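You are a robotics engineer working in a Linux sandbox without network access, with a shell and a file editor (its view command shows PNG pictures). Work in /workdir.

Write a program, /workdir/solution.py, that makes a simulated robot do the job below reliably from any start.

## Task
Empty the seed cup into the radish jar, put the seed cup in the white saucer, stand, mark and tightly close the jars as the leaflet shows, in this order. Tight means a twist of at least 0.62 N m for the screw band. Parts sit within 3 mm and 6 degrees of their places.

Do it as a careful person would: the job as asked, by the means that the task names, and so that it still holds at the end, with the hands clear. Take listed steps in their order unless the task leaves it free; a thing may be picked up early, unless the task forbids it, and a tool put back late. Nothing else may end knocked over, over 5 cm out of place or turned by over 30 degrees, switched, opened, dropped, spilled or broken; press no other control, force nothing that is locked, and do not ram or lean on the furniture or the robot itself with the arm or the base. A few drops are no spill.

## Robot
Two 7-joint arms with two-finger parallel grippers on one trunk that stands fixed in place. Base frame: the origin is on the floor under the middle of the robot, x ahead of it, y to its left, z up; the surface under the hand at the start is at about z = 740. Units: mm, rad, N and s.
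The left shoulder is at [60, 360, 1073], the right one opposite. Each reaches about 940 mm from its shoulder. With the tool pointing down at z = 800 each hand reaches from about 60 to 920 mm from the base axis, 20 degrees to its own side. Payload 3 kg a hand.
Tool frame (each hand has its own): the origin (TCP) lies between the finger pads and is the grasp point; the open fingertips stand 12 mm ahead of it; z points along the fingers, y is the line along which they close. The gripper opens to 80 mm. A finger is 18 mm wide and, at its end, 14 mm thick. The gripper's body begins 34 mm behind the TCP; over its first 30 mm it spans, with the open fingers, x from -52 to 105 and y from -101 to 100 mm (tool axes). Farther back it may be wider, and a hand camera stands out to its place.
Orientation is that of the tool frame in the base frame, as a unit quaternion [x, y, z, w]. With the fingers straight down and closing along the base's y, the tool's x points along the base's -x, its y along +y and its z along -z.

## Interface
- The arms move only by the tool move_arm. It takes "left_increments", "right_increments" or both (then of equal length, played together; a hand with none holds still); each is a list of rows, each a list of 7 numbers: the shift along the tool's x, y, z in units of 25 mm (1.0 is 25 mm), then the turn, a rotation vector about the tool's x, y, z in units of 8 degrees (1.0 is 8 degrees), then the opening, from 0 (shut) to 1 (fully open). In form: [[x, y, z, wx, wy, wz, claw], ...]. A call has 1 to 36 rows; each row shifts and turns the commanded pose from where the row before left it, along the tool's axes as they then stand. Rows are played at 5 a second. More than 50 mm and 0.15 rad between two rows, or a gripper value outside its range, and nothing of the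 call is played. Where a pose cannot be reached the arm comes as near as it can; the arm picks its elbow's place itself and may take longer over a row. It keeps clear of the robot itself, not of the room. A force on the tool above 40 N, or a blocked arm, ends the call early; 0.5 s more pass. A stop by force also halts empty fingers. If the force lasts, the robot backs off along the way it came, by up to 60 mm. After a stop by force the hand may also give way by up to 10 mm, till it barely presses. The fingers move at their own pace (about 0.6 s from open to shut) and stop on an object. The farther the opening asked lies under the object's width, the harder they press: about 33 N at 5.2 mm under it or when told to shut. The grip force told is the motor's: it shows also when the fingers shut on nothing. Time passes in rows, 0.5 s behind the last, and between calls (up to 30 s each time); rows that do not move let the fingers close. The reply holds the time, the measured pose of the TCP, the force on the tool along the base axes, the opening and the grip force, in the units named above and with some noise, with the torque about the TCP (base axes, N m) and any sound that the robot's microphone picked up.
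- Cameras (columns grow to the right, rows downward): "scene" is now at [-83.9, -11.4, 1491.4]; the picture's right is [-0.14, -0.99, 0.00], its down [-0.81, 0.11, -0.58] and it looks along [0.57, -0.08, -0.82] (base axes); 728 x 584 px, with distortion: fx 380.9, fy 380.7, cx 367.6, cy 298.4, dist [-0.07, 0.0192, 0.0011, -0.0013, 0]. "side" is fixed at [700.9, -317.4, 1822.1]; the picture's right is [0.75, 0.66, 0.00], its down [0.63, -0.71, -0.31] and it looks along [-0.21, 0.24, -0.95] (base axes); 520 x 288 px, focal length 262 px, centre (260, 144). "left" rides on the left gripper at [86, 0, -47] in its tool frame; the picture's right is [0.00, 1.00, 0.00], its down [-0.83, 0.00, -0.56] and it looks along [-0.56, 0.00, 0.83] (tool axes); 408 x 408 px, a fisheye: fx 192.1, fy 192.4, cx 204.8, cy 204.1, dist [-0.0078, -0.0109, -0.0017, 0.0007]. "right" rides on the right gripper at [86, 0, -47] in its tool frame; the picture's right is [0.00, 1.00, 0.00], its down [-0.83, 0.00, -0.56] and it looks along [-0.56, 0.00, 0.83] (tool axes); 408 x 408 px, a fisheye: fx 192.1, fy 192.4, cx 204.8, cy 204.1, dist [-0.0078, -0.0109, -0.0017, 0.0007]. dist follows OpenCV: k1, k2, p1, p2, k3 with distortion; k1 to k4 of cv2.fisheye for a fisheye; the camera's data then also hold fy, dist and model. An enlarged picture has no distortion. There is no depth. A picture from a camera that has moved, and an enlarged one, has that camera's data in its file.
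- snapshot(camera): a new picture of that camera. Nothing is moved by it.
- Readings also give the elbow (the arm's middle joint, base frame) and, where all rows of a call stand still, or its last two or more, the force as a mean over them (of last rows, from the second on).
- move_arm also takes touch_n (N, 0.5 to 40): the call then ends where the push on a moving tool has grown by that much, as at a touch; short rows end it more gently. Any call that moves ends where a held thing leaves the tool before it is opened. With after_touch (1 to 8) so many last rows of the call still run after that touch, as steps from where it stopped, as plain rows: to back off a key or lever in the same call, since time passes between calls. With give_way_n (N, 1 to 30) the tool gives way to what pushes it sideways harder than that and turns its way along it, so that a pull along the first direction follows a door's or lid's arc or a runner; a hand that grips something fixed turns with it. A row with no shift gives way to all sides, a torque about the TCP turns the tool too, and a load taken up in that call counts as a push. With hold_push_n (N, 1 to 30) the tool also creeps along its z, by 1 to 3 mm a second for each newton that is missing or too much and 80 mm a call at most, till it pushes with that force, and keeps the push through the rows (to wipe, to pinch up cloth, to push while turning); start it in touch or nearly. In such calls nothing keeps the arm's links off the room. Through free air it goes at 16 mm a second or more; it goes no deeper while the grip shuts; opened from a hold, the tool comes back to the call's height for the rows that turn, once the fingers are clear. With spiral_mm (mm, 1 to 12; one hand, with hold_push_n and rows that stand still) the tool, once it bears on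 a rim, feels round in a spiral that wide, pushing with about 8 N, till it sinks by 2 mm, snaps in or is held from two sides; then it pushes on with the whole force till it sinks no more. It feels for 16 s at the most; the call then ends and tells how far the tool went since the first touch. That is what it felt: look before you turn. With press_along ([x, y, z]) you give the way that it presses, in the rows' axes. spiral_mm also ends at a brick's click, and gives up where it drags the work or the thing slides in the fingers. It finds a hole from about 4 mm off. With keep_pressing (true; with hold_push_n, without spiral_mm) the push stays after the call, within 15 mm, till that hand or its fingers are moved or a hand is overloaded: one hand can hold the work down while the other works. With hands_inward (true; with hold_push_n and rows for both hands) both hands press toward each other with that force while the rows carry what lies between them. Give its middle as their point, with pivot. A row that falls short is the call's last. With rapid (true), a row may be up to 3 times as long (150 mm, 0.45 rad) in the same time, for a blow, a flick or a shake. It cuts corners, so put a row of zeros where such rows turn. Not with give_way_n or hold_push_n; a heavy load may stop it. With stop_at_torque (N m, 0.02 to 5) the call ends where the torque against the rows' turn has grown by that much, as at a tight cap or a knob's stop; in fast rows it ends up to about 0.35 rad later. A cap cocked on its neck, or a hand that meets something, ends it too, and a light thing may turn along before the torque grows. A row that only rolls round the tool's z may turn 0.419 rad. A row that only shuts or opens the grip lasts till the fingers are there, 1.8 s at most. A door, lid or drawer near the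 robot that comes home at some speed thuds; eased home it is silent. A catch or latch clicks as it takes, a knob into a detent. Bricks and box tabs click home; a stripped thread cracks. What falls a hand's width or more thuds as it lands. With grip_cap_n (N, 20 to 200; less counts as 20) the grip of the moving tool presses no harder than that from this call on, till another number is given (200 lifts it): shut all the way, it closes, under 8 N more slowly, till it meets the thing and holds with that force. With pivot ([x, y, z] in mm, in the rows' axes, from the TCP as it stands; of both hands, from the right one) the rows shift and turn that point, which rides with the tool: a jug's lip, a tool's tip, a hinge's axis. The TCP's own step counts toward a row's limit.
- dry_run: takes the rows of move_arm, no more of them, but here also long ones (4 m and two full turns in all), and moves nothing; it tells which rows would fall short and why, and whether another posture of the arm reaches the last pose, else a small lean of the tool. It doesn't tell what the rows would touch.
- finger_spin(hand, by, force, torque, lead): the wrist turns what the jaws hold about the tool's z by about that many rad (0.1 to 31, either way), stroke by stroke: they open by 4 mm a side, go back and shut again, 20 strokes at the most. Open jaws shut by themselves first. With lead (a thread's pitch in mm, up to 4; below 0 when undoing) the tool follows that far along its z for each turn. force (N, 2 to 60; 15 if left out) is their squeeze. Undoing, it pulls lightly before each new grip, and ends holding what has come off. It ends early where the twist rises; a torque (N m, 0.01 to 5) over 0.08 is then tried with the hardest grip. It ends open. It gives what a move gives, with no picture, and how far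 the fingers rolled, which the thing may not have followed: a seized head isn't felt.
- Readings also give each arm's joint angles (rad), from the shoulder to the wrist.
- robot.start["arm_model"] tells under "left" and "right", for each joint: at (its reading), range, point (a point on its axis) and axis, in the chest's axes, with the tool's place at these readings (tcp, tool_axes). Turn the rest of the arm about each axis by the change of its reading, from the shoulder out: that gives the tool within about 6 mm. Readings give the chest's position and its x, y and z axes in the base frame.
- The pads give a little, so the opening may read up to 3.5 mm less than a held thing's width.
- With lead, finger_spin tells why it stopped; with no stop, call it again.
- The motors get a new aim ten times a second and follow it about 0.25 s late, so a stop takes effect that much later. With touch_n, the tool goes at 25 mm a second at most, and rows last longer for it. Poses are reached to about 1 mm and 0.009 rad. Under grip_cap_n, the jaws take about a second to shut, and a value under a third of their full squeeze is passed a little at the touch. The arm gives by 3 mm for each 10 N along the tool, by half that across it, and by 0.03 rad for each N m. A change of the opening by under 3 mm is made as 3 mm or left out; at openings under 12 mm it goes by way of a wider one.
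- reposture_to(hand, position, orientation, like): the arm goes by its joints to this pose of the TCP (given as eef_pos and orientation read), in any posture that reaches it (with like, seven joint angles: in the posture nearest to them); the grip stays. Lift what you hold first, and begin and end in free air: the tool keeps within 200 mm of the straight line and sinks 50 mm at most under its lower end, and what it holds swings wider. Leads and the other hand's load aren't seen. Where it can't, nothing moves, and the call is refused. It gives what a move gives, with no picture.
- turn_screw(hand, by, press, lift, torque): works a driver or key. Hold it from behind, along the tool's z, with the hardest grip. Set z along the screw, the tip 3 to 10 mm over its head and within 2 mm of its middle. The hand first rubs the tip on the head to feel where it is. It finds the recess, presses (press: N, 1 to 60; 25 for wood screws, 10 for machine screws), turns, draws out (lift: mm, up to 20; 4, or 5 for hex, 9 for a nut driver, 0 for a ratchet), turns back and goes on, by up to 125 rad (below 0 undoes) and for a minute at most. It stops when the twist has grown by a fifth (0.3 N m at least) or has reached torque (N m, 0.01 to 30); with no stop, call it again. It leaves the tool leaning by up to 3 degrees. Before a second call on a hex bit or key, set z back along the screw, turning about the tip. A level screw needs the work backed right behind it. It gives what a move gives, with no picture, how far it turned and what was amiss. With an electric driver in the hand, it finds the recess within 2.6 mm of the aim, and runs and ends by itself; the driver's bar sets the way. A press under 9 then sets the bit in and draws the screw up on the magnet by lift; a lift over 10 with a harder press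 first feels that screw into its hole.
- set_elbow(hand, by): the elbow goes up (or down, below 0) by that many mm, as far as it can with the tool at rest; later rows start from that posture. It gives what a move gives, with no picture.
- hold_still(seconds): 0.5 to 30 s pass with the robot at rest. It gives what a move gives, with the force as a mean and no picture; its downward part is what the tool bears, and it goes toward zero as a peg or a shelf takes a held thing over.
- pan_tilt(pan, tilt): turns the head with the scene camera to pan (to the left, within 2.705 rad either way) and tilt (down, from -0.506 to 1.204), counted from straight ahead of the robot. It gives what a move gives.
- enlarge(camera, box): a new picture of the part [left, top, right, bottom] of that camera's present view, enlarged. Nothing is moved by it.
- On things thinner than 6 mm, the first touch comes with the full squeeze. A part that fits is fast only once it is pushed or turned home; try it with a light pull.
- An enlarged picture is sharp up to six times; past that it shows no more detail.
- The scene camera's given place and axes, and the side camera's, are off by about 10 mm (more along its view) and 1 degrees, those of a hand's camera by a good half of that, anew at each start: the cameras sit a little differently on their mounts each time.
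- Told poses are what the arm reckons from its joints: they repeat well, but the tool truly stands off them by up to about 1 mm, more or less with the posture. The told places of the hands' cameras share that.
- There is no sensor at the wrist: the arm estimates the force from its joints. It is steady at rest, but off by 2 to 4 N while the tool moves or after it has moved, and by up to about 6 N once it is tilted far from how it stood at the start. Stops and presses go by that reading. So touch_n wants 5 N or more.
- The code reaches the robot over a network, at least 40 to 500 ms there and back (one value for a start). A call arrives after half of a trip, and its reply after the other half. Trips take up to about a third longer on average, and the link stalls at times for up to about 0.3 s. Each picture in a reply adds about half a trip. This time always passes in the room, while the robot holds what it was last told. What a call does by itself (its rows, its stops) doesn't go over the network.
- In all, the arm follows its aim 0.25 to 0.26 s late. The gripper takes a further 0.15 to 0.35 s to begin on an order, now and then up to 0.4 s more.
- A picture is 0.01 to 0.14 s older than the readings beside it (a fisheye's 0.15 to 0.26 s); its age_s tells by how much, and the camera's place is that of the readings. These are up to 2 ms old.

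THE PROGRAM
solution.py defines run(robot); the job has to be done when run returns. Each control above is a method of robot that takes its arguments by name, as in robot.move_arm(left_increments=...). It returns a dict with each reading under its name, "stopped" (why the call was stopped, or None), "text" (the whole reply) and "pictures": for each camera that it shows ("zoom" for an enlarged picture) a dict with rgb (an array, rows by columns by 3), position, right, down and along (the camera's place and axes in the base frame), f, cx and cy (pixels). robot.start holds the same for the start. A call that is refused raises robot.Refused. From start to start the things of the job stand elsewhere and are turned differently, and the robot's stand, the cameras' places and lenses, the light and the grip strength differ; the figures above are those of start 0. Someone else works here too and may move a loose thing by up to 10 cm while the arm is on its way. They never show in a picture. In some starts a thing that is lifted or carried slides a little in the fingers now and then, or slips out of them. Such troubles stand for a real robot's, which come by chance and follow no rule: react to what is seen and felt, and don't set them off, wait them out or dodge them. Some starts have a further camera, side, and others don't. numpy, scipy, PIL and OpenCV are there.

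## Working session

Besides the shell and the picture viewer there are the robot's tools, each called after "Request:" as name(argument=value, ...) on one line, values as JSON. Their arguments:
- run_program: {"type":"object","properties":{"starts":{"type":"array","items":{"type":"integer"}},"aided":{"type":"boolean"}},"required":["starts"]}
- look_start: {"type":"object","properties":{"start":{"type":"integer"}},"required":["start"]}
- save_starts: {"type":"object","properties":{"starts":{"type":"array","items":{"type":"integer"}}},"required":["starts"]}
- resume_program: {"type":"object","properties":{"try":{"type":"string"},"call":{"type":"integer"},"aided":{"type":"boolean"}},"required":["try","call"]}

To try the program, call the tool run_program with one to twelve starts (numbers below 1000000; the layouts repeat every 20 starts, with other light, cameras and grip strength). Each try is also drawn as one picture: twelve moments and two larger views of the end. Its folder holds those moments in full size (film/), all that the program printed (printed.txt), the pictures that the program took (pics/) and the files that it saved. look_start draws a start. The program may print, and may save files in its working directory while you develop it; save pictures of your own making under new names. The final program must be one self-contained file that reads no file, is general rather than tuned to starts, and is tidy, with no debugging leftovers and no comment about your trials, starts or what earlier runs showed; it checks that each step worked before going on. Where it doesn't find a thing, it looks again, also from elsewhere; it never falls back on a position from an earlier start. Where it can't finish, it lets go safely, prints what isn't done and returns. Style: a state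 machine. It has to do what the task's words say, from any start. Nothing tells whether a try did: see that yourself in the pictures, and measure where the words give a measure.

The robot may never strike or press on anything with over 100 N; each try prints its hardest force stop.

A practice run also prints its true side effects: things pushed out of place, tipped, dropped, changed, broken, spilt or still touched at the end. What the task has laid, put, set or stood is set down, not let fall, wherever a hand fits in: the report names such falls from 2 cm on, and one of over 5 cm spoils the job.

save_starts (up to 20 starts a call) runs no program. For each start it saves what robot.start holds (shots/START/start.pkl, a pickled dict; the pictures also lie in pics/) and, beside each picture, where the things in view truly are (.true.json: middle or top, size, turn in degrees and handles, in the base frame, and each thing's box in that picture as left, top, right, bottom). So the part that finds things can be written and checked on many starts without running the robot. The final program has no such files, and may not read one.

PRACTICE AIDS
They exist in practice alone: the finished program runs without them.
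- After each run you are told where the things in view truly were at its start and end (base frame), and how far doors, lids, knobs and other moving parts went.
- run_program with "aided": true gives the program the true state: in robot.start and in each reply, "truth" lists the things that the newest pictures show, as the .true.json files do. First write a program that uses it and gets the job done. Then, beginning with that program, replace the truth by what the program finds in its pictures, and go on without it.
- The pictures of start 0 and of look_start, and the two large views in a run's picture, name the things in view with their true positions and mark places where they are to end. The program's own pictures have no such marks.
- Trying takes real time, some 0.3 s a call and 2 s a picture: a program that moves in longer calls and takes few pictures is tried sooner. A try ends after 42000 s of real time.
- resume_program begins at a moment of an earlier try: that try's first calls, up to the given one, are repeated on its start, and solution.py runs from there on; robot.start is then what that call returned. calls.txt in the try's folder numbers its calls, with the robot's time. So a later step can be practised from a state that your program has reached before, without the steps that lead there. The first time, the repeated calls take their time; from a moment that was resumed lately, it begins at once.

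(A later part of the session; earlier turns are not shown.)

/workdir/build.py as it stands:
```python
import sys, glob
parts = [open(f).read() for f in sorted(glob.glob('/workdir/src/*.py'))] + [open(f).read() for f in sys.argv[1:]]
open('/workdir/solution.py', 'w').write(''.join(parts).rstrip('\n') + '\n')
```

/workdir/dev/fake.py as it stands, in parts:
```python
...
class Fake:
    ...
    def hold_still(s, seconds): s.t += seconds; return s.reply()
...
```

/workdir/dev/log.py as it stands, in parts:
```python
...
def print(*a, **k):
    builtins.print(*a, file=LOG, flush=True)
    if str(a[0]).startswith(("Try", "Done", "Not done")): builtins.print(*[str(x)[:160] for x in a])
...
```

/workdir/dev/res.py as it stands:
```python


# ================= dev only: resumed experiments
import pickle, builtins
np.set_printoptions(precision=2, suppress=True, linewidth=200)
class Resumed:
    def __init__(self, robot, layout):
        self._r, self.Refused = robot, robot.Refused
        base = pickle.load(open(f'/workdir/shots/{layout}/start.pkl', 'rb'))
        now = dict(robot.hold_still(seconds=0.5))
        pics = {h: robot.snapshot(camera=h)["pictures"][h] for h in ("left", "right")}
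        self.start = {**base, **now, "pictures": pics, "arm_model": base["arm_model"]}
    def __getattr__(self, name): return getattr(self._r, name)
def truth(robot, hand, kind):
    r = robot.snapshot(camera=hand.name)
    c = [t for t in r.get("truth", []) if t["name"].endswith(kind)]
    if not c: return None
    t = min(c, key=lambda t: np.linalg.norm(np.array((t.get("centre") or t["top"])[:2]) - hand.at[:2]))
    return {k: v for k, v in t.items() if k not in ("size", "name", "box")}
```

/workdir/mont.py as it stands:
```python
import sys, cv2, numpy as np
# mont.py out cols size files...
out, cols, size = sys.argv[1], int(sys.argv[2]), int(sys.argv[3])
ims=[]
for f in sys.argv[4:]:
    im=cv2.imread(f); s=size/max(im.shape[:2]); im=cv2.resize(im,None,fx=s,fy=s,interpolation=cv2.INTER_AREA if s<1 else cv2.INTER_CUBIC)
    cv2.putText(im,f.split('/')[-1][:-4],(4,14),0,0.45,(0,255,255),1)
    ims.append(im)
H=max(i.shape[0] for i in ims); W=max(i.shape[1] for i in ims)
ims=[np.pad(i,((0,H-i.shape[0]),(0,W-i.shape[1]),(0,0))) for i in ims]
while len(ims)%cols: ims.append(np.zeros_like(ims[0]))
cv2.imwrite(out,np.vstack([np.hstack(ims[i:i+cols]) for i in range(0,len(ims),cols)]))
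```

Request:
run_program(starts=[49,50,51,52,53,54], aided=true)

```text
start 49: the program ran to its end; ended at 1020 s after 632 calls; force stops 0; side effects: none; picture: runs/020_start49/film.png
truly, at the start (base frame, mm): seed cup middle [539.0, 325.0, 763.0], turned 166.0 degrees; radish jar middle [497.0, 77.0, 792.0], turned -26.0 degrees; cup saucer top [561.0, 436.0, 750.0], turned -85.0 degrees; wooden jar stand middle [676.0, 48.0, 757.0], turned 95.0 degrees; radish marker middle [695.0, -345.0, 770.0], turned -90.0 degrees; sprouting screen middle [495.0, -177.0, 752.0], turned -90.0 degrees; mung jar middle [717.0, 435.0, 799.0], turned 67.0 degrees; mung marker middle [695.0, -185.0, 770.0], turned -90.0 degrees; sprouting screen middle [495.0, -265.0, 752.0], turned -90.0 degrees; lentil jar middle [654.0, 326.0, 798.0], turned 74.0 degrees; lentil marker middle [695.0, -265.0, 770.0], turned -90.0 degrees; sprouting screen middle [524.0, -343.0, 752.0], turned -94.0 degrees; screw band middle [590.0, -177.0, 756.0], turned 90.0 degrees; screw band middle [650.0, -263.0, 756.0], turned 175.0 degrees; screw band middle [645.0, -366.0, 756.0], turned 15.0 degrees
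truly, at the end (base frame, mm): seed cup middle [560.0, 436.0, 767.0], turned 121.0 degrees; radish jar middle [656.0, 133.0, 804.0], turned 36.0 degrees; cup saucer top [561.0, 436.0, 750.0], turned -85.0 degrees; wooden jar stand middle [676.0, 48.0, 757.0], turned 95.0 degrees; radish marker middle [695.0, -345.0, 770.0], turned -90.0 degrees; sprouting screen middle [661.0, 46.0, 857.0], turned -58.0 degrees; mung jar middle [661.0, 47.0, 804.0], turned 148.0 degrees; mung marker middle [695.0, -185.0, 770.0], turned -90.0 degrees; sprouting screen middle [656.0, 133.0, 857.0], turned -30.0 degrees; lentil jar middle [670.0, -37.0, 804.0], turned -27.0 degrees; lentil marker middle [695.0, -265.0, 770.0], turned -90.0 degrees; sprouting screen middle [670.0, -37.0, 857.0], turned 165.0 degrees; screw band middle [656.0, 133.0, 856.0], turned -153.0 degrees; screw band middle [661.0, 47.0, 856.0], turned 178.0 degrees; screw band middle [670.0, -37.0, 856.0], turned 121.0 degrees; white saucer middle [561.0, 436.0, 753.0], turned -85.0 degrees
Trying to put a screen on the radish jar: no screen is seen where it was
Trying to put a band on the radish jar: the band stops 12 mm over its seat
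Trying to mark the radish jar: no slot is seen where it was
Trying to mark the radish jar: no slot is seen where it was
Trying to mark the radish jar: no slot is seen where it was
Trying to mark the radish jar: no slot is seen where it was
Trying to mark the radish jar: no slot is seen where it was
Not done: mark the radish jar; mark the mung jar; mark the lentil jar; tighten the radish jar; stand the radish jar back; tighten the mung jar; stand the mung j

start 50: the program ran to its end; ended at 1284 s after 757 calls; force stops 0; side effects: none; picture: runs/020_start50/film.png
truly, at the start (base frame, mm): seed cup middle [655.0, 190.0, 763.0], turned 57.0 degrees; radish jar middle [779.0, 292.0, 798.0], turned -89.0 degrees; cup saucer top [672.0, 319.0, 750.0], turned 105.0 degrees; wooden jar stand middle [709.0, -9.0, 757.0], turned -64.0 degrees; radish marker middle [795.0, -395.0, 770.0], turned -90.0 degrees; sprouting screen middle [595.0, -227.0, 752.0], turned -90.0 degrees; mung jar middle [778.0, 380.0, 798.0], turned -89.0 degrees; mung marker middle [795.0, -235.0, 770.0], turned -90.0 degrees; sprouting screen middle [595.0, -315.0, 752.0], turned -90.0 degrees; lentil jar middle [781.0, 204.0, 798.0], turned -89.0 degrees; lentil marker middle [795.0, -315.0, 770.0], turned -90.0 degrees; sprouting screen middle [606.0, -393.0, 752.0], turned 8.0 degrees; screw band middle [690.0, -227.0, 756.0], turned 90.0 degrees; screw band middle [722.0, -312.0, 756.0], turned -65.0 degrees; screw band middle [690.0, -403.0, 756.0], turned 90.0 degrees; white saucer middle [672.0, 319.0, 753.0], turned 105.0 degrees
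truly, at the end (base frame, mm): seed cup middle [671.0, 320.0, 767.0], turned 42.0 degrees; radish jar middle [700.0, 85.0, 804.0], turned 47.0 degrees; cup saucer top [672.0, 319.0, 750.0], turned 105.0 degrees; wooden jar stand middle [685.0, 0.0, 757.0], turned -90.0 degrees; radish marker middle [643.0, 86.0, 776.0], turned -90.0 degrees; sprouting screen middle [699.0, -86.0, 857.0], turned -19.0 degrees; mung jar middle [699.0, 1.0, 804.0], turned -100.0 degrees; mung marker middle [642.0, 1.0, 776.0], turned -90.0 degrees; sprouting screen middle [700.0, 85.0, 857.0], turned 172.0 degrees; lentil jar middle [699.0, -86.0, 804.0], turned -31.0 degrees; lentil marker middle [643.0, -85.0, 776.0], turned -90.0 degrees; sprouting screen middle [699.0, 0.0, 857.0], turned 24.0 degrees; screw band middle [700.0, 85.0, 856.0], turned -170.0 degrees; screw band middle [699.0, -86.0, 856.0], turned 95.0 degrees; screw band middle [699.0, 1.0, 856.0], turned -67.0 degrees; white saucer middle [672.0, 319.0, 753.0], turned 105.0 degrees
Done.

start 51: the program ran to its end; ended at 1152 s after 781 calls; force stops 0; side effects: none; picture: runs/020_start51/film.png
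truly, at the start (base frame, mm): seed cup middle [549.0, 269.0, 763.0], turned 14.0 degrees; radish jar middle [665.0, 299.0, 798.0], turned -88.0 degrees; cup saucer top [530.0, 388.0, 751.0], turned 94.0 degrees; wooden jar stand middle [643.0, -5.0, 757.0], turned -106.0 degrees; radish marker middle [690.0, -385.0, 770.0], turned -90.0 degrees; sprouting screen middle [490.0, -217.0, 752.0], turned -90.0 degrees; mung jar middle [634.0, 393.0, 798.0], turned 149.0 degrees; mung marker middle [690.0, -225.0, 770.0], turned -90.0 degrees; sprouting screen middle [490.0, -305.0, 752.0], turned -90.0 degrees; lentil jar middle [628.0, 221.0, 798.0], turned 171.0 degrees; lentil marker middle [690.0, -305.0, 770.0], turned -90.0 degrees; sprouting screen middle [490.0, -393.0, 752.0], turned -90.0 degrees; screw band middle [626.0, -221.0, 756.0], turned 96.0 degrees; screw band middle [585.0, -305.0, 756.0], turned 90.0 degrees; screw band middle [585.0, -393.0, 756.0], turned 90.0 degrees; jar board middle [595.0, 297.0, 745.0], turned -88.0 degrees
truly, at the end (base frame, mm): seed cup middle [530.0, 388.0, 768.0], turned 59.0 degrees; radish jar middle [655.0, 85.0, 804.0], turned 11.0 degrees; cup saucer top [530.0, 388.0, 750.0], turned 94.0 degrees; wooden jar stand middle [640.0, 0.0, 757.0], turned -90.0 degrees; radish marker middle [598.0, 86.0, 776.0], turned 90.0 degrees; sprouting screen middle [655.0, -86.0, 857.0], turned -37.0 degrees; mung jar middle [655.0, -1.0, 804.0], turned -131.0 degrees; mung marker middle [598.0, 0.0, 776.0], turned -91.0 degrees; sprouting screen middle [655.0, 85.0, 857.0], turned -65.0 degrees; lentil jar middle [655.0, -85.0, 804.0], turned -133.0 degrees; lentil marker middle [598.0, -86.0, 776.0], turned -91.0 degrees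; sprouting screen middle [655.0, -1.0, 857.0], turned -28.0 degrees; screw band middle [655.0, -1.0, 856.0], turned 79.0 degrees; screw band middle [655.0, 85.0, 856.0], turned -93.0 degrees; screw band middle [655.0, -85.0, 856.0], turned 150.0 degrees; white saucer middle [530.0, 388.0, 754.0], turned 94.0 degrees
Trying to put a band on the radish jar: no band is seen where it was
Done.

start 52: the program ran to its end; ended at 1350 s after 872 calls; force stops 1, the hardest at 41 N; side effects: none; picture: runs/020_start52/film.png
truly, at the start (base frame, mm): seed cup middle [523.0, 266.0, 763.0], turned -142.0 degrees; radish jar middle [697.0, 255.0, 798.0], turned -13.0 degrees; cup saucer top [518.0, 399.0, 750.0], turned 171.0 degrees; wooden jar stand middle [614.0, 45.0, 757.0], turned -85.0 degrees; radish marker middle [698.0, -329.0, 770.0], turned -87.0 degrees; sprouting screen middle [467.0, -187.0, 752.0], turned 55.0 degrees; mung jar middle [634.0, 454.0, 799.0], turned 175.0 degrees; mung marker middle [689.0, -169.0, 770.0], turned -87.0 degrees; sprouting screen middle [494.0, -260.0, 752.0], turned -87.0 degrees; lentil jar middle [465.0, 109.0, 792.0], turned 61.0 degrees; lentil marker middle [694.0, -249.0, 770.0], turned -87.0 degrees; sprouting screen middle [498.0, -328.0, 752.0], turned 112.0 degrees; screw band middle [589.0, -153.0, 756.0], turned -131.0 degrees; screw band middle [635.0, -244.0, 756.0], turned -10.0 degrees; screw band middle [594.0, -343.0, 756.0], turned 93.0 degrees; jar board middle [611.0, 350.0, 745.0], turned -87.0 degrees
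truly, at the end (base frame, mm): seed cup middle [517.0, 398.0, 767.0], turned 144.0 degrees; radish jar middle [625.0, 146.0, 804.0], turned 87.0 degrees; cup saucer top [518.0, 399.0, 750.0], turned 171.0 degrees; wooden jar stand middle [611.0, 60.0, 757.0], turned -90.0 degrees; radish marker middle [568.0, 146.0, 776.0], turned 90.0 degrees; sprouting screen middle [624.0, 61.0, 857.0], turned 96.0 degrees; mung jar middle [624.0, 61.0, 804.0], turned -151.0 degrees; mung marker middle [568.0, 60.0, 776.0], turned -90.0 degrees; sprouting screen middle [624.0, 145.0, 857.0], turned 87.0 degrees; lentil jar middle [624.0, -26.0, 804.0], turned 79.0 degrees; lentil marker middle [569.0, -26.0, 776.0], turned -90.0 degrees; sprouting screen middle [625.0, -26.0, 857.0], turned 163.0 degrees; screw band middle [625.0, 146.0, 856.0], turned 11.0 degrees; screw band middle [624.0, -26.0, 856.0], turned 170.0 degrees; screw band middle [624.0, 61.0, 856.0], turned 162.0 degrees; white saucer middle [518.0, 399.0, 753.0], turned 171.0 degrees
Trying to put a band on the radish jar: the band stops 12 mm over its seat
Done.

start 53: the program ran to its end; ended at 1014 s after 512 calls; force stops 0; side effects: seed screen on the floor; seed band on the floor; radish jar broken; spilled 5 ml or g; something was spilt; picture: runs/020_start53/film.png
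truly, at the start (base frame, mm): seed cup middle [674.0, 258.0, 763.0], turned -2.0 degrees; radish jar middle [718.0, 181.0, 792.0], turned -42.0 degrees; cup saucer top [681.0, 377.0, 750.0], turned -104.0 degrees; wooden jar stand middle [776.0, 0.0, 757.0], turned 153.0 degrees; radish marker middle [853.0, -363.0, 770.0], turned -87.0 degrees; sprouting screen middle [615.0, -184.0, 752.0], turned -7.0 degrees; mung jar middle [801.0, 367.0, 798.0], turned -38.0 degrees; mung marker middle [846.0, -203.0, 770.0], turned -87.0 degrees; sprouting screen middle [623.0, -276.0, 752.0], turned -28.0 degrees; lentil jar middle [815.0, 257.0, 798.0], turned -90.0 degrees; lentil marker middle [850.0, -283.0, 770.0], turned -87.0 degrees; sprouting screen middle [632.0, -388.0, 752.0], turned -120.0 degrees; screw band middle [789.0, -191.0, 756.0], turned -128.0 degrees; screw band middle [798.0, -297.0, 756.0], turned -176.0 degrees; screw band middle [749.0, -376.0, 756.0], turned 93.0 degrees
truly, at the end (base frame, mm): seed cup middle [680.0, 378.0, 767.0], turned 59.0 degrees; radish jar middle [-8214.0, 230.0, -59962.0], turned 96.0 degrees; cup saucer top [681.0, 377.0, 750.0], turned -104.0 degrees; wooden jar stand middle [686.0, 0.0, 757.0], turned -90.0 degrees; radish marker middle [853.0, -363.0, 770.0], turned -87.0 degrees; sprouting screen middle [699.0, -86.0, 857.0], turned -52.0 degrees; mung jar middle [699.0, -1.0, 804.0], turned -83.0 degrees; mung marker middle [846.0, -203.0, 770.0], turned -87.0 degrees; sprouting screen middle [698.0, 0.0, 857.0], turned 18.0 degrees; lentil jar middle [699.0, -86.0, 804.0], turned -105.0 degrees; lentil marker middle [850.0, -283.0, 770.0], turned -87.0 degrees; sprouting screen middle [-375.0, 2224.0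, 6.0], turned 103.0 degrees; screw band middle [789.0, -191.0, 756.0], turned -128.0 degrees; screw band middle [798.0, -297.0, 756.0], turned -176.0 degrees; screw band middle [-529.0, 2245.0, 10.0], turned 70.0 degrees; white saucer middle [681.0, 377.0, 753.0], turned -104.0 degrees
Trying to bring the stand within reach: the left hand was stopped in row 4 (left hand): the held thing left the tool; the commanded pose is now the measured one
Trying to bring the stand within reach: the left hand was stopped in row 5 (left hand): the held thing left the tool; the commanded pose is now the measured one
Trying to put a band on the radish jar: the right hand was stopped in row 4 (right hand): the force on the tool changed by as much as was asked; the commanded p
Trying to put a band on the radish jar: the right fingers are 0 mm apart, not on the band
Trying to put a band on the radish jar: the right fingers are 0 mm apart, not on the band
Trying to put a band on the radish jar: the right fingers are 0 mm apart, not on the band
Trying to put a band on the radish jar: the right fingers are 0 mm apart, not on the band
Not done: put a band on the radish jar; put a band on the mung jar; put a band on the lentil jar; mark the radish jar; mark the mung jar; mark the lentil jar; t

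start 54: the program ran to its end; ended at 1367 s after 906 calls; force stops 0; side effects: none; picture: runs/020_start54/film.png
truly, at the start (base frame, mm): seed cup middle [607.0, 176.0, 757.0], turned 173.0 degrees; radish jar middle [736.0, 349.0, 798.0], turned 83.0 degrees; cup saucer top [617.0, 401.0, 750.0], turned 99.0 degrees; wooden jar stand middle [613.0, 60.0, 757.0], turned -8.0 degrees; radish marker middle [741.0, -345.0, 770.0], turned -93.0 degrees; sprouting screen middle [537.0, -181.0, 752.0], turned 115.0 degrees; mung jar middle [715.0, 433.0, 798.0], turned -90.0 degrees; mung marker middle [748.0, -185.0, 770.0], turned -93.0 degrees; sprouting screen middle [545.0, -256.0, 752.0], turned -93.0 degrees; lentil jar middle [540.0, 263.0, 798.0], turned 60.0 degrees; lentil marker middle [745.0, -265.0, 770.0], turned -93.0 degrees; sprouting screen middle [541.0, -344.0, 752.0], turned -93.0 degrees; screw band middle [637.0, -181.0, 756.0], turned 177.0 degrees; screw band middle [638.0, -273.0, 756.0], turned 62.0 degrees; screw band middle [679.0, -362.0, 756.0], turned -162.0 degrees; band board middle [645.0, -261.0, 754.0], turned -93.0 degrees
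truly, at the end (base frame, mm): seed cup middle [616.0, 402.0, 767.0], turned -97.0 degrees; radish jar middle [530.0, 86.0, 804.0], turned 141.0 degrees; cup saucer top [617.0, 401.0, 750.0], turned 99.0 degrees; wooden jar stand middle [613.0, 60.0, 757.0], turned -8.0 degrees; radish marker middle [521.0, 31.0, 776.0], turned -8.0 degrees; sprouting screen middle [700.0, 61.0, 857.0], turned -151.0 degrees; mung jar middle [616.0, 73.0, 804.0], turned -38.0 degrees; mung marker middle [607.0, 18.0, 776.0], turned -8.0 degrees; sprouting screen middle [531.0, 86.0, 857.0], turned -19.0 degrees; lentil jar middle [700.0, 62.0, 804.0], turned 151.0 degrees; lentil marker middle [692.0, 7.0, 776.0], turned -8.0 degrees; sprouting screen middle [616.0, 74.0, 857.0], turned 5.0 degrees; screw band middle [530.0, 86.0, 856.0], turned -101.0 degrees; screw band middle [616.0, 73.0, 856.0], turned -123.0 degrees; screw band middle [700.0, 62.0, 856.0], turned -131.0 degrees; white saucer middle [617.0, 401.0, 753.0], turned 99.0 degrees
Trying to put the seed cup in the saucer: the cup is not in the middle of the saucer
Done.
```

```bash
cd /workdir; grep -n "put a band on the radish" runs/020_start53/log.txt | head -1; awk '/put a screen on the radish/{f=1} f' runs/020_start53/log.txt | cut -c1-190 | head -70; grep -n "stand" runs/020_start53/log.txt | cut -c1-150 | head
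```

```text
78:[329 679s] put a band on the radish jar
[241 525s] put a screen on the radish jar
[245 535s]   sight screen h 194 aside 1 score 0.91 [ 632.1 -387.7] moved [-0.4  1.7] dz -0.0 err [0.1 0.3] tilt 0
[251 547s]   sight screen h 70 aside 90 score 0.79 [ 633.5 -386. ] moved [1.3 1.7] dz 1.0 err [1.5 2. ] tilt 0
[256 554s]    took screen yaw 60 own [-0.2 -0.1] dz -11.5 tilt 0 gap 47.5 grip 18.3
[259 562s]   sight jar h 194 aside 2 score 0.91 [698.3  86.2] moved [ 0.1 -0.1] dz 4.1 err [-0.7  0.2] tilt 0
[265 571s]    over screen yaw 135 own [ 0.1 -0.2] dz -11.6 tilt 0 gap 47.5 grip 18.9
[266 575s]    landed [ 0.3 -0.1 -0.3] 
[271 581s]   sight screen h 195 aside 2 score 0.92 [698.4  86.4] moved [0.1 0.2] dz 0.6 err [-0.6  0.4] tilt 0
[271 581s] put a screen on the mung jar
[274 586s]   sight screen h 194 aside 1 score 0.91 [ 622.7 -274.9] moved [-0.  -1.2] dz -0.4 err [-0.3  1.1] tilt 0
[280 598s]   sight screen h 71 aside 90 score 0.84 [ 620.8 -274.7] moved [-1.9  0.2] dz 1.3 err [-2.2  1.3] tilt 0
[285 606s]    took screen yaw 180 own [-0.2 -0.4] dz -12.1 tilt 0 gap 47.4 grip 18.5
[288 612s]   sight jar h 195 aside 0 score 0.91 [698.2   0.1] moved [-0.  -0.1] dz 4.4 err [-0.8  1.1] tilt 0
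[294 621s]    over screen yaw 225 own [-0.8 -0.1] dz -11.5 tilt 0 gap 47.4 grip 18.5
[295 625s]    landed [0.9 0.1 0. ] 
[300 631s]   sight screen h 194 aside 2 score 0.94 [697.7   1. ] moved [-0.5  0.9] dz 1.1 err [-0.3  1. ] tilt 0
[300 631s] put a screen on the lentil jar
[303 635s]   sight screen h 194 aside 1 score 0.90 [ 614.2 -183.5] moved [-0.4 -2.2] dz -0.5 err [-0.8  0.5] tilt 0
[309 647s]   sight screen h 70 aside 90 score 0.86 [ 612.8 -182.9] moved [-1.4  0.6] dz 1.4 err [-2.2  1.1] tilt 0
[314 655s]    took screen yaw 180 own [-0.5  0.2] dz -11.7 tilt 0 gap 47.4 grip 18.2
[317 660s]   sight jar h 195 aside 1 score 0.89 [698.6 -85.7] moved [-0.2 -0.4] dz 3.3 err [-0.4  0.3] tilt 0
[323 669s]    over screen yaw 135 own [ 0.2 -0.2] dz -12.2 tilt 0 gap 47.4 grip 18.8
[324 673s]    landed [ 0.4 -0.2 -0.1] 
[329 679s]   sight screen h 195 aside 1 score 0.92 [698.6 -85.4] moved [0.  0.3] dz 0.7 err [-0.4  0.6] tilt 0
[329 679s] put a band on the radish jar
[332 684s]   sight band h 194 aside 2 score 0.89 [ 748.5 -375. ] moved [-0.7  3.5] dz 0.5 err [-0.5  1. ] tilt 0
[338 696s]   sight band h 70 aside 90 score 0.87 [ 748.  -373.4] moved [-0.6  1.6] dz 2.2 err [-1.   2.6] tilt 0
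[343 703s]    took band yaw 120 own [-1.3  0.1] dz -7.9 tilt 0 gap 55.2 grip 32.2
[346 710s]   sight screen h 195 aside 1 score 0.91 [698.3  86.4] moved [-0.1 -0. ] dz 0.2 err [-0.7  0.4] tilt 0
[350 716s]    over band yaw 215 own [-1.   0.2] dz -7.8 tilt 0 gap 54.9 grip 30.8
[351 720s]    landed [ 0.8 -0.6  9.6] 
[356 728s]    landed [1.9 0.  9.3] 
[361 735s]    landed [0.9 0.6 9.2] 
[364 741s]    landed [2.7 0.3 9.2] 
[369 748s]    landed [1.4 1.2 9.2] 
[374 756s]    landed [2.6 1.4 9.7] 
[379 764s]    landed [ 3.7  1.4 10.6] 
[383 771s]    landed [3.3 1.8 9.7] 
[388 779s]    landed [2.5 1.8 9.4] 
[393 786s]    landed [ 4.6  3.1 10. ] 
[398 794s]    landed [ 2.9  2.9 11.2] 
[403 801s]    landed [ 1.2 -0.2 13.9] 
[408 808s]    landed [ 2.2  2.7 11.4] 
[413 817s]    landed [0.9 0.5 3.9] 
[418 826s]    landed [0.3 0.3 1.7] 
[423 839s]   stroke 852.0 848.0 True
[433 860s]   stroke 848.0 846.0 True
Trying to put a band on the radish jar: the right hand was stopped in row 4 (right hand): the force on the tool changed by as much as was asked; the commanded pose now lies on the row's line
   [441] heard: crash, thud, thud, thud
   [442] heard: thud, thud
[444 877s] put a band on the radish jar
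[447 888s]   sight band h 196 aside 2 score 0.40 [698.2  87. ] moved [-0.4  0.3] dz 10.0 err [-90.8 278. ] tilt 0
Trying to put a band on the radish jar: the right fingers are 0 mm apart, not on the band
[461 910s] put a band on the radish jar
[464 921s]   sight band h 195 aside 2 score 0.41 [698.8  86.6] moved [ 0.6 -0.4] dz 2.4 err [-90.2 277.6] tilt 0
Trying to put a band on the radish jar: the right fingers are 0 mm apart, not on the band
[478 944s] put a band on the radish jar
[481 954s]   sight band h 196 aside 3 score 0.41 [699.7  86.1] moved [ 0.9 -0.4] dz 0.8 err [-89.3 277.1] tilt 0
Trying to put a band on the radish jar: the right fingers are 0 mm apart, not on the band
[497 980s] put a band on the radish jar
[500 991s]   sight band h 195 aside 2 score 0.41 [699.8  86.4] moved [0.1 0.3] dz 0.6 err [-89.2 277.4] tilt 0
Trying to put a band on the radish jar: the right fingers are 0 mm apart, not on the band
Not done: put a band on the radish jar; put a band on the mung jar; put a band on the lentil jar; mark the radish jar; mark the mung jar; mark the lentil jar; tighten the radish jar; stand t
[512 1014s] end
22:[82 178s] bring the stand within reach
24:Trying to bring the stand within reach: the left hand was stopped in row 4 (left hand): the held thing left the tool; the commanded pose is now the
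25:[107 235s] bring the stand within reach
27:Trying to bring the stand within reach: the left hand was stopped in row 5 (left hand): the held thing left the tool; the commanded pose is now the
28:[128 294s] bring the stand within reach
30:[154 373s] stand the radish jar
38:[183 422s] stand the mung jar
46:[212 474s] stand the lentil jar
116:Not done: put a band on the radish jar; put a band on the mung jar; put a band on the lentil jar; mark the radish jar; mark the mung jar; mark the
```

View /workdir/runs/020_start53/film.png

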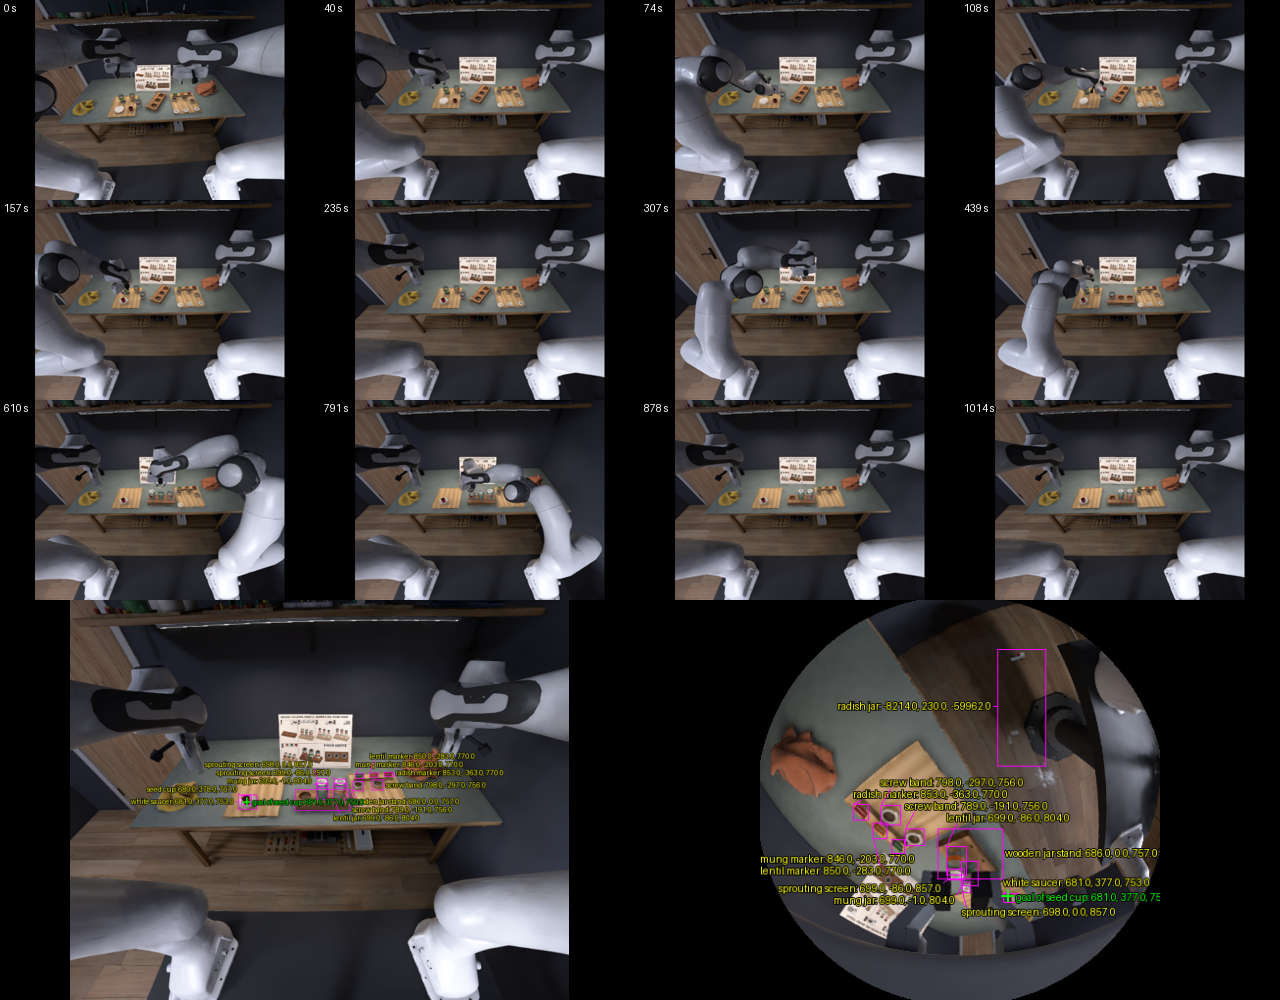

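```bash
cd /workdir; sed -n 410,446p runs/020_start53/calls.txt | tr '\n' ';'; echo; cat dev/e3.py | head -40; awk '/put a band on the radish/{f=1} f' runs/020_start52/log.txt | cut -c1-130 | head -48
```

```text
410 810.7 s move_arm;411 811.8 s move_arm;412 813.0 s move_arm;413 816.9 s move_arm;414 818.4 s move_arm;415 819.6 s move_arm;416 820.8 s move_arm;417 821.9 s move_arm;418 826.2 s move_arm;419 828.2 s move_arm;420 832.2 s move_arm;421 834.2 s move_arm;422 835.5 s move_arm;423 839.1 s move_arm;424 840.2 s move_arm;425 841.3 s move_arm;426 842.4 s move_arm;427 844.6 s move_arm;428 846.6 s move_arm;429 848.6 s move_arm;430 852.6 s move_arm;431 854.6 s move_arm;432 856.1 s move_arm;433 859.6 s move_arm;434 860.8 s move_arm;435 862.0 s move_arm;436 863.1 s move_arm;437 864.9 s move_arm;438 866.4 s move_arm;439 868.0 s move_arm;440 869.8 s reposture_to;441 875.3 s move_arm;442 877.0 s reposture_to;443 877.5 s enlarge;444 878.2 s enlarge;445 886.2 s move_arm;446 887.6 s move_arm;

def run(robot):
    robot = Resumed(robot, 3)
    hand = Hand(robot, "right"); hand.opening = 67.5; hand.goal[3] = 0; hand.sync()
    def show(tag):
        r = robot.snapshot(camera="right")
        out = [f"{t['name'][:6]}{t['name'][-4:]} {[int(v) for v in t['centre']]} t{t.get('tilt')}" for t in r["truth"] if t["name"].endswith(("band", "sh jar", "ng jar")) and t["centre"][1] > -30]
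        print(tag, hand.at, round(hand.goal[3]), hand.gap, *out, (hand.reply["stopped"] or "")[:40], flush=True)
    show("start")
    xy = np.array([512.5, 74.4])
    wound = bearing(xy - hand.arm.points[1, :2]) + 175
    hand.opening = 69
    goal = pose(xy, 867, wound)
    way = routes(hand.goal, at_height(goal, 894), goal)[0]
    hand.go(*way[1:-1], step=48, turn=8.3); show("over"); print(hand.joints)
    for stroke in range(3):
        if stroke:
            hand.roll(-240); hand.sync(); show("back")
        hand.trim(at_height(goal, goal[2] - 2 * stroke)); show("trim")
        hand.jaws(0, grip_cap_n=200)
        hand.roll(5, rate=1, hold_push_n=9)
        hand.roll(235, hold_push_n=9); show("stroke")
        hand.jaws(69); show("open")
    hand.go(at_height(hand.goal, CARRY), step=20); hand.sync(); show("up")
    xy = np.array([573.3, 11.7])
    goal = pose(xy, 867, bearing(xy - hand.arm.points[1, :2]) + 175)
    hand.go(*routes(hand.goal, at_height(goal, 894), goal)[0, 1:-1], step=48, turn=8.3); show("next")
[282 455s] put a band on the radish jar
[285 459s]   sight band h 195 aside 0 score 0.86 [ 588.9 -152.9] moved [ 1.1 -0. ] dz 0.2 err [-0.1  0.1] tilt 0
[291 469s]   sight band h 68 aside 90 score 0.77 [ 588.1 -152.1] moved [-0.8  0.8] dz 2.8 err [-0.9  0.9] tilt 0
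[296 475s]    took band yaw 90 own [-0.1  0.3] dz -7.5 tilt 0 gap 55.3 grip 37.2
[299 482s]   sight screen h 196 aside 2 score 0.93 [622.1 144.7] moved [0.2 0.1] dz 0.8 err [-0.9 -0.3] tilt 0
[305 488s]    over band yaw 222 own [ 0.9 -0. ] dz -7.9 tilt 0 gap 55.3 grip 37.3
[306 492s]    landed [1.1 0.4 5.1] 
[311 498s]    landed [ 1.9  1.5 10.1] 
[316 504s]    landed [ 0.8 -0.1 12.8] 
[321 510s]    landed [ 2.2  0.5 12.3] 
[326 516s]    landed [ 0.6 -0.2 12.5] 
[331 522s]    landed [ 0.7  1.8 12.4] 
[336 528s]    landed [ 0.3  1.7 11.9] 
[341 534s]    landed [ 0.4 -0.  12.2] 
[346 539s]    landed [-0.1 -0.8 12.1] 
[351 545s]    landed [ 2.3 -0.4 12.3] 
[356 551s]    landed [ 1.7 -1.6 12. ] 
[361 558s]    landed [3.5 1.9 5. ] 
[366 565s]    landed [2.9 2.1 5. ] 
[371 572s]    landed [2.  2.  4.7] 
[374 577s]    landed [2.1 0.7 7.9] 
[379 584s]    landed [1.1 1.7 4.9] 
[384 590s]    landed [ 3.7  3.5 12. ] 
[389 596s]    landed [ 2.6  3.6 10.9] 
[394 602s]    landed [ 1.6  0.7 11.3] 
[399 608s]    landed [ 0.4  1.2 11.5] 
Trying to put a band on the radish jar: the band stops 12 mm over its seat
[407 624s]    over band yaw 90 own [ 0.1 -0.3] dz -7.3 tilt 0 gap 54.7 grip 36.1
[408 630s]    landed [ 0.4 -0.3 -0.3] 
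[414 637s] put a band on the radish jar
[417 644s]   sight band h 196 aside 1 score 0.85 [ 588.3 -153.2] moved [-0.6 -0.3] dz 0.6 err [-0.7 -0.2] tilt 0
[423 654s]   sight band h 67 aside 90 score 0.77 [ 587.4 -152.7] moved [-0.9  0.5] dz 2.9 err [-1.6  0.3] tilt 0
[428 660s]    took band yaw 90 own [ 0.5 -0.2] dz -8.1 tilt 0 gap 54.7 grip 36.6
[431 667s]   sight screen h 195 aside 1 score 0.91 [623.  145.2] moved [0.9 0.5] dz 0.3 err [-1.  -0.8] tilt 0
[437 673s]    over band yaw 222 own [ 0.4 -0.4] dz -7.9 tilt 0 gap 54.7 grip 36.8
[438 676s]    landed [ 0.1  0.3 11.3] 
[443 683s]    landed [0.9 1.2 6.3] 
[448 689s]    landed [ 2.3  1.9 13. ] 
[453 694s]    landed [ 1.4  2.4 13. ] 
[458 702s]    landed [2.  0.4 0.6] 
[463 713s]   stroke 852.0 848.5 True
[473 730s]   stroke 848.5 846.0 True
[483 748s]   stroke 846.0 846.0 False
[486 751s]   sight band h 188 aside 1 score 0.85 [625.4 145.2] moved [ 0.4 -0.4] dz 0.2 err [-0.6 -0.8] tilt 0
[486 751s] put a band on the mung jar
[489 756s]   sight band h 190 aside 1 score 0.87 [ 593.3 -342.9] moved [0.4 0.4] dz 0.5 err [-0.7  0.1] tilt 0
[495 767s]   sight band h 67 aside 91 score 0.84 [ 591.9 -342.8] moved [-1.4  0.1] dz 2.8 err [-2.1  0.2] tilt 0
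[500 773s]    took band yaw 120 own [ 0.5 -0.1] dz -7.0 tilt 0 gap 55.3 grip 36.8
```

```bash
cd /workdir; for s in 49 50 51 52 54; do echo == $s; awk '/put a band on the radish/{f=1} /mark the radish/{f=0} f' runs/020_start$s/log.txt | grep -E "landed|put a band|stroke" | sed -E 's/\[[0-9]+ [0-9]+s\] +//; s/landed //; s/put a band on the/\n/' | tr -d '\n' | sed 's/ \(radish\|mung\|lentil\) jar/\n\1/g' | cut -c1-600; echo; done; grep -h "slot" runs/020_start*/log.txt | cut -c1-120
```

```text
== 49

radish[ 0.8  0.8 11.8] [ 1.8  1.1 12.2] [ 2.8  3.  11.8] [ 2.3  2.3 12. ] [ 1.4  2.4 11.9] [ 0.1  1.6 12. ] [ 2.7  4.3 11.8] [ 2.4  4.1 11.9] [ 1.   3.4 11.9] [ 0.9  3.2 12. ] [ 4.4  3.7 11.9] [ 0.6  1.3 12.1] [ 2.3  1.5 11.9] [ 3.6  3.9 11.9] [ 2.5  3.5 11.9] [ 2.1  2.1 12.1] [ 3.8  2.5 12.1] [ 0.1  2.5 11.9] [ 3.   4.6 11.8] [ 1.9  4.5 11.9] Trying to 
radish: the band stops 12 mm over its seat[ 0.2  0.  -0.2] 
radish[0.4 0.4 5.1] [ 1.1  1.4 12. ] [-0.4 -0.6  0.1] stroke 852.0 848.4 Truestroke 848.4 846.0 Truestroke 846.0 846.0 False
mung[ 0.1 -0.5 -0.6] stroke 852.0 848.2 Truestroke 848.2 846.0 Truestroke 846.0 846.0 False
lentil[0.5 0.3 3.8] [1.6 1.2 2. ] stroke 852.0 846.7 Truestroke 846.7 846.0 Truestroke 846.0 846.0 Truestroke 846.0 846.0 False

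== 50

radish[ 0.  -0.3  5.4] [1.2 1.  5.4] [ 0.6  1.2 12.5] [ 1.6 -0.5  0.3] stroke 852.0 848.4 Truestroke 848.4 846.0 Truestroke 846.0 846.0 False
mung[0.3 0.2 9.9] [ 2.   0.8 11.4] [0.6 1.6 7.6] [0.  1.5 1.5] stroke 852.0 848.2 Truestroke 848.2 846.0 Truestroke 846.0 846.0 Truestroke 846.0 846.0 False
lentil[ 0.1 -0.4 10.7] [ 1.1  0.1 -0.5] stroke 852.0 848.2 Truestroke 848.2 846.0 Truestroke 846.0 846.0 False

== 51

radishTrying to 
radish: no band is seen where it was
radish[-0.4  0.4  6.4] [ 0.7  1.1 11.3] [0.1 0.2 0.6] stroke 852.0 848.4 Truestroke 848.4 846.0 Truestroke 846.0 846.0 False
mung[-0.4 -0.5  0. ] stroke 852.0 848.6 Truestroke 848.6 846.0 Truestroke 846.0 846.0 False
lentil[ 0.4  0.3 -0.7] stroke 852.0 848.7 Truestroke 848.7 846.0 Truestroke 846.0 846.0 False

== 52

radish[1.1 0.4 5.1] [ 1.9  1.5 10.1] [ 0.8 -0.1 12.8] [ 2.2  0.5 12.3] [ 0.6 -0.2 12.5] [ 0.7  1.8 12.4] [ 0.3  1.7 11.9] [ 0.4 -0.  12.2] [-0.1 -0.8 12.1] [ 2.3 -0.4 12.3] [ 1.7 -1.6 12. ] [3.5 1.9 5. ] [2.9 2.1 5. ] [2.  2.  4.7] [2.1 0.7 7.9] [1.1 1.7 4.9] [ 3.7  3.5 12. ] [ 2.6  3.6 10.9] [ 1.6  0.7 11.3] [ 0.4  1.2 11.5] Trying to 
radish: the band stops 12 mm over its seat[ 0.4 -0.3 -0.3] 
radish[ 0.1  0.3 11.3] [0.9 1.2 6.3] [ 2.3  1.9 13. ] [ 1.4  2.4 13. ] [2.  0.4 0.6] stroke 852.0 848.5 Truestroke 848.5 846.0 Truestroke 846.0 846.0 False
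mung[0.5 0.4 4.4] [1.6 2.  3.3] [-0.1  1.9  7. ] [ 1.8  0.9 11.5] [ 2.5  1.4 11.5] [-0.2  0.2 -0.9] stroke 852.0 848.6 Truestroke 848.6 846.2 Truestroke 846.2 846.2 False
lentil[-0.  -0.1  0.1] stroke 852.0 848.5 Truestroke 848.5 846.0 Truestroke 846.0 846.0 False

== 54

radish[-0.  -0.  -0.3] stroke 852.0 848.6 Truestroke 848.6 846.0 Truestroke 846.0 846.3 False
mung[ 0.   0.8 12.1] [ 1.6  1.9 11.9] [ 1.5  0.9 11.3] [ 1.2  1.8 11.6] [ 0.5  1.8 11.8] [ 2.4  3.  11.7] [ 1.2  3.  12. ] [2.9 1.9 4.8] [ 4.2  3.  11.8] [ 3.8  1.7 11.8] [ 2.9  0.6 -0.2] stroke 852.0 848.1 Truestroke 848.1 846.0 Truestroke 846.0 846.0 False
lentil[-0.3  0.3 11.6] [ 1.3  0.7 11.2] [ 0.5  0.3 11.4] [ 0.5  1.6 11.2] [ 1.5  1.9 11.3] [-0.3  1.7 11.2] [-1.1  1.  10.7] [-0.9  0.1 11. ] [-1.7  0.5  3.4] [-2.3  0.7  0. ] stroke 852.0 848.4 Truestroke 848.4 846.0 Truestroke 846.0 846.0 False

[593 948s]   sight slot h 189 aside 0 score 0.30 [603.  125.2] moved [ 5.  -2.2] dz 11.3 err None tilt None
Trying to mark the radish jar: no slot is seen where it was
[602 966s]   sight slot h 194 aside 1 score 0.46 [601.8 154.8] moved [ 3.8 27.3] dz -151.9 err None tilt None
[605 968s]   sight slot h 194 aside 1 score 0.32 [605.2 162.1] moved [3.4 7.3] dz 5.9 err None tilt None
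Trying to mark the radish jar: no slot is seen where it was
[613 984s]   sight slot h 194 aside 1 score 0.29 [605.1 129.3] moved [7.  1.9] dz -25.9 err None tilt None
Trying to mark the radish jar: no slot is seen where it was
[621 998s]   sight slot h 194 aside 1 score 0.30 [605.3 129.3] moved [7.2 1.8] dz -35.0 err None tilt None
Trying to mark the radish jar: no slot is seen where it was
[629 1013s]   sight slot h 193 aside 2 score 0.32 [605.  134.4] moved [6.9 6.9] dz -37.3 err None tilt None
Trying to mark the radish jar: no slot is seen where it was
[509 878s]   sight slot h 192 aside 0 score 0.69 [642.2  86.5] moved [-0.3  0.5] dz 2.1 err None tilt None
[537 931s]   sight slot h 195 aside 1 score 0.68 [642.2   0.7] moved [-0.2  0.7] dz -2.3 err None tilt None
[566 984s]   sight slot h 195 aside 1 score 0.69 [642.4 -85.1] moved [0.2 0.9] dz 2.0 err None tilt None
[521 787s]   sight slot h 191 aside 0 score 0.71 [598.9  85.7] moved [-0.2 -0.1] dz -2.3 err None tilt None
[549 834s]   sight slot h 195 aside 1 score 0.69 [598.8  -0.2] moved [ 0.3 -0. ] dz -7.7 err None tilt None
[579 882s]   sight slot h 195 aside 1 score 0.68 [598.2 -86.1] moved [0.4 0.1] dz 2.5 err None tilt None
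[616 966s]   sight slot h 190 aside 1 score 0.70 [568.1 145.8] moved [1.6 1.4] dz -3.1 err None tilt None
[643 1016s]   sight slot h 195 aside 1 score 0.68 [567.9  60. ] moved [0.7 1.6] dz -7.9 err None tilt None
[671 1066s]   sight slot h 195 aside 0 score 0.67 [567.8 -26.1] moved [-0.   1.5] dz -2.3 err None tilt None
[600 928s]   sight slot h 187 aside 3 score 0.67 [520.6  30.1] moved [ 1.1 -0.6] dz 1.0 err None tilt None
[630 981s]   sight slot h 195 aside 1 score 0.66 [605.9  18.7] moved [ 1.3 -0.1] dz -0.3 err None tilt None
[698 1074s]   sight slot h 195 aside 1 score 0.65 [690.9   6.6] moved [ 1.1 -0.3] dz 0.8 err None tilt None
```

```bash
cd /workdir; cat > dev/e4.py <<'E'

def run(robot):
    def show(tag, cam="right"):
        r = robot.snapshot(camera=cam)
        out = [f"{t['name']} {t['centre']} t{t.get('tilt')}" for t in r["truth"] if t["name"].endswith(("band", "jar", "screen", "stand")) and t["centre"][1] > -30]
        print(tag, r.get("t"), *out, sep="\n   ", flush=True)
    print(robot.start["text"])
    show("now")
    robot.enlarge(camera="right", box=[100, 150, 310, 360])
    robot.enlarge(camera="scene", box=[310, 230, 400, 320])
    r = robot.hold_still(seconds=1.0); print(r["text"])
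    show("later")
E
python3 build.py dev/res.py dev/e4.py
```

```text
(no output)
```

Request:
resume_program(try="020_start53", call=437, aided=true)

```text
start 53: the program ran to its end; ended at 870 s after 5 calls; force stops 0; side effects: seed band is still touched; picture: runs/021_start53/film.png
truly, at the start (base frame, mm): seed cup middle [674.0, 258.0, 763.0], turned -2.0 degrees; radish jar middle [718.0, 181.0, 792.0], turned -42.0 degrees; cup saucer top [681.0, 377.0, 750.0], turned -104.0 degrees; wooden jar stand middle [776.0, 0.0, 757.0], turned 153.0 degrees; radish marker middle [853.0, -363.0, 770.0], turned -87.0 degrees; sprouting screen middle [615.0, -184.0, 752.0], turned -7.0 degrees; mung jar middle [801.0, 367.0, 798.0], turned -38.0 degrees; mung marker middle [846.0, -203.0, 770.0], turned -87.0 degrees; sprouting screen middle [623.0, -276.0, 752.0], turned -28.0 degrees; lentil jar middle [815.0, 257.0, 798.0], turned -90.0 degrees; lentil marker middle [850.0, -283.0, 770.0], turned -87.0 degrees; sprouting screen middle [632.0, -388.0, 752.0], turned -120.0 degrees; screw band middle [789.0, -191.0, 756.0], turned -128.0 degrees; screw band middle [798.0, -297.0, 756.0], turned -176.0 degrees; screw band middle [749.0, -376.0, 756.0], turned 93.0 degrees
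truly, at the end (base frame, mm): seed cup middle [680.0, 378.0, 767.0], turned 59.0 degrees; radish jar middle [694.0, 93.0, 827.0], turned -167.0 degrees; cup saucer top [681.0, 377.0, 750.0], turned -104.0 degrees; wooden jar stand middle [686.0, 0.0, 757.0], turned -90.0 degrees; radish marker middle [853.0, -363.0, 770.0], turned -87.0 degrees; sprouting screen middle [699.0, -86.0, 857.0], turned -52.0 degrees; mung jar middle [699.0, -1.0, 804.0], turned -83.0 degrees; mung marker middle [846.0, -203.0, 770.0], turned -87.0 degrees; sprouting screen middle [698.0, 0.0, 857.0], turned 18.0 degrees; lentil jar middle [699.0, -86.0, 804.0], turned -105.0 degrees; lentil marker middle [850.0, -283.0, 770.0], turned -87.0 degrees; sprouting screen middle [694.0, 94.0, 880.0], turned -167.0 degrees; screw band middle [789.0, -191.0, 756.0], turned -128.0 degrees; screw band middle [798.0, -297.0, 756.0], turned -176.0 degrees; screw band middle [695.0, 93.0, 879.0], turned -68.0 degrees; jar board middle [745.0, 345.0, 745.0], turned -90.0 degrees
t: 864.9
left_eef_pos: [500.0, 400.6, 1119.1]
left_orientation: [0.499, 0.867, 0.001, 0.0]
left_contact_force: [-0.6, 0.2, -2.3]
left_moment: [-0.05, -0.09, 0.23]
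left_finger_gap: 59.5
left_finger_force: 0.0
left_joint angles: [0.408, -0.398, -0.447, 2.32, -0.183, 1.189, -0.986]
left_elbow: [24.9, 414.1, 1393.0]
right_eef_pos: [698.4, 87.3, 881.6]
right_orientation: [0.953, 0.302, -0.002, -0.002]
right_contact_force: [-2.0, -2.5, 2.3]
right_moment: [0.26, -0.17, 0.05]
right_finger_gap: 69.1
right_finger_force: 0.0
right_joint angles: [0.332, 1.058, 0.506, 1.0, -0.466, 1.189, -2.971]
right_elbow: [340.9, -221.0, 1165.0]
right joints allow a turn about the tool's z of: [5.411, -0.698]
chest position: [0.0, 0.0, 1073.0]
chest axes: [[1.0, 0.0, 0.0], [0.0, 1.0, 0.0], [0.0, 0.0, 1.0]]
head pan, tilt: [0.0, 0.799]
stopped in row 4 (right hand): the force on the tool changed by as much as was asked; the commanded pose now lies on the row's line, as far along as the tool got
now
   None
   radish jar [694.0, 93.0, 827.0] t1
   wooden jar stand [686.0, 0.0, 757.0] t0
   mung jar [699.0, -1.0, 804.0] t0
   sprouting screen [698.0, 0.0, 857.0] t0
   sprouting screen [694.0, 94.0, 880.0] t1
   screw band [694.0, 93.0, 879.0] t1
t: 868.8
left_eef_pos: [500.0, 400.6, 1119.1]
left_orientation: [0.499, 0.867, 0.001, 0.0]
left_contact_force: [-0.6, 0.2, -2.3]
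left_mean force: [-0.58, 0.23, -2.33]
left_moment: [-0.06, -0.1, 0.22]
left_finger_gap: 59.5
left_finger_force: 0.1
left_joint angles: [0.408, -0.398, -0.447, 2.32, -0.183, 1.189, -0.986]
left_elbow: [24.9, 414.1, 1393.0]
right_eef_pos: [698.5, 87.3, 881.6]
right_orientation: [0.953, 0.302, -0.002, -0.002]
right_contact_force: [-2.1, -2.6, 2.4]
right_mean force: [-2.15, -2.76, 2.47]
right_moment: [0.25, -0.18, 0.06]
right_finger_gap: 69.1
right_finger_force: 0.1
right_joint angles: [0.332, 1.058, 0.506, 1.002, -0.466, 1.187, -2.969]
right_elbow: [340.9, -220.9, 1166.0]
chest position: [0.0, 0.0, 1073.0]
chest axes: [[1.0, 0.0, 0.0], [0.0, 1.0, 0.0], [0.0, 0.0, 1.0]]
head pan, tilt: [0.0, 0.799]
later
   None
   radish jar [694.0, 93.0, 827.0] t1
   wooden jar stand [686.0, 0.0, 757.0] t0
   mung jar [699.0, -1.0, 804.0] t0
   sprouting screen [698.0, 0.0, 857.0] t0
   sprouting screen [694.0, 94.0, 880.0] t1
   screw band [695.0, 93.0, 879.0] t1
```

```bash
cd /workdir
ls runs/021_start53/pics; python3 mont.py pics/m.png 3 500 $(ls runs/021_start53/pics/*.png | tail -4 | head -3)
```

```text
488_right.json
488_right.png
489_zoom.json
489_zoom.png
490_zoom.json
490_zoom.png
492_right.json
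492_right.png
```

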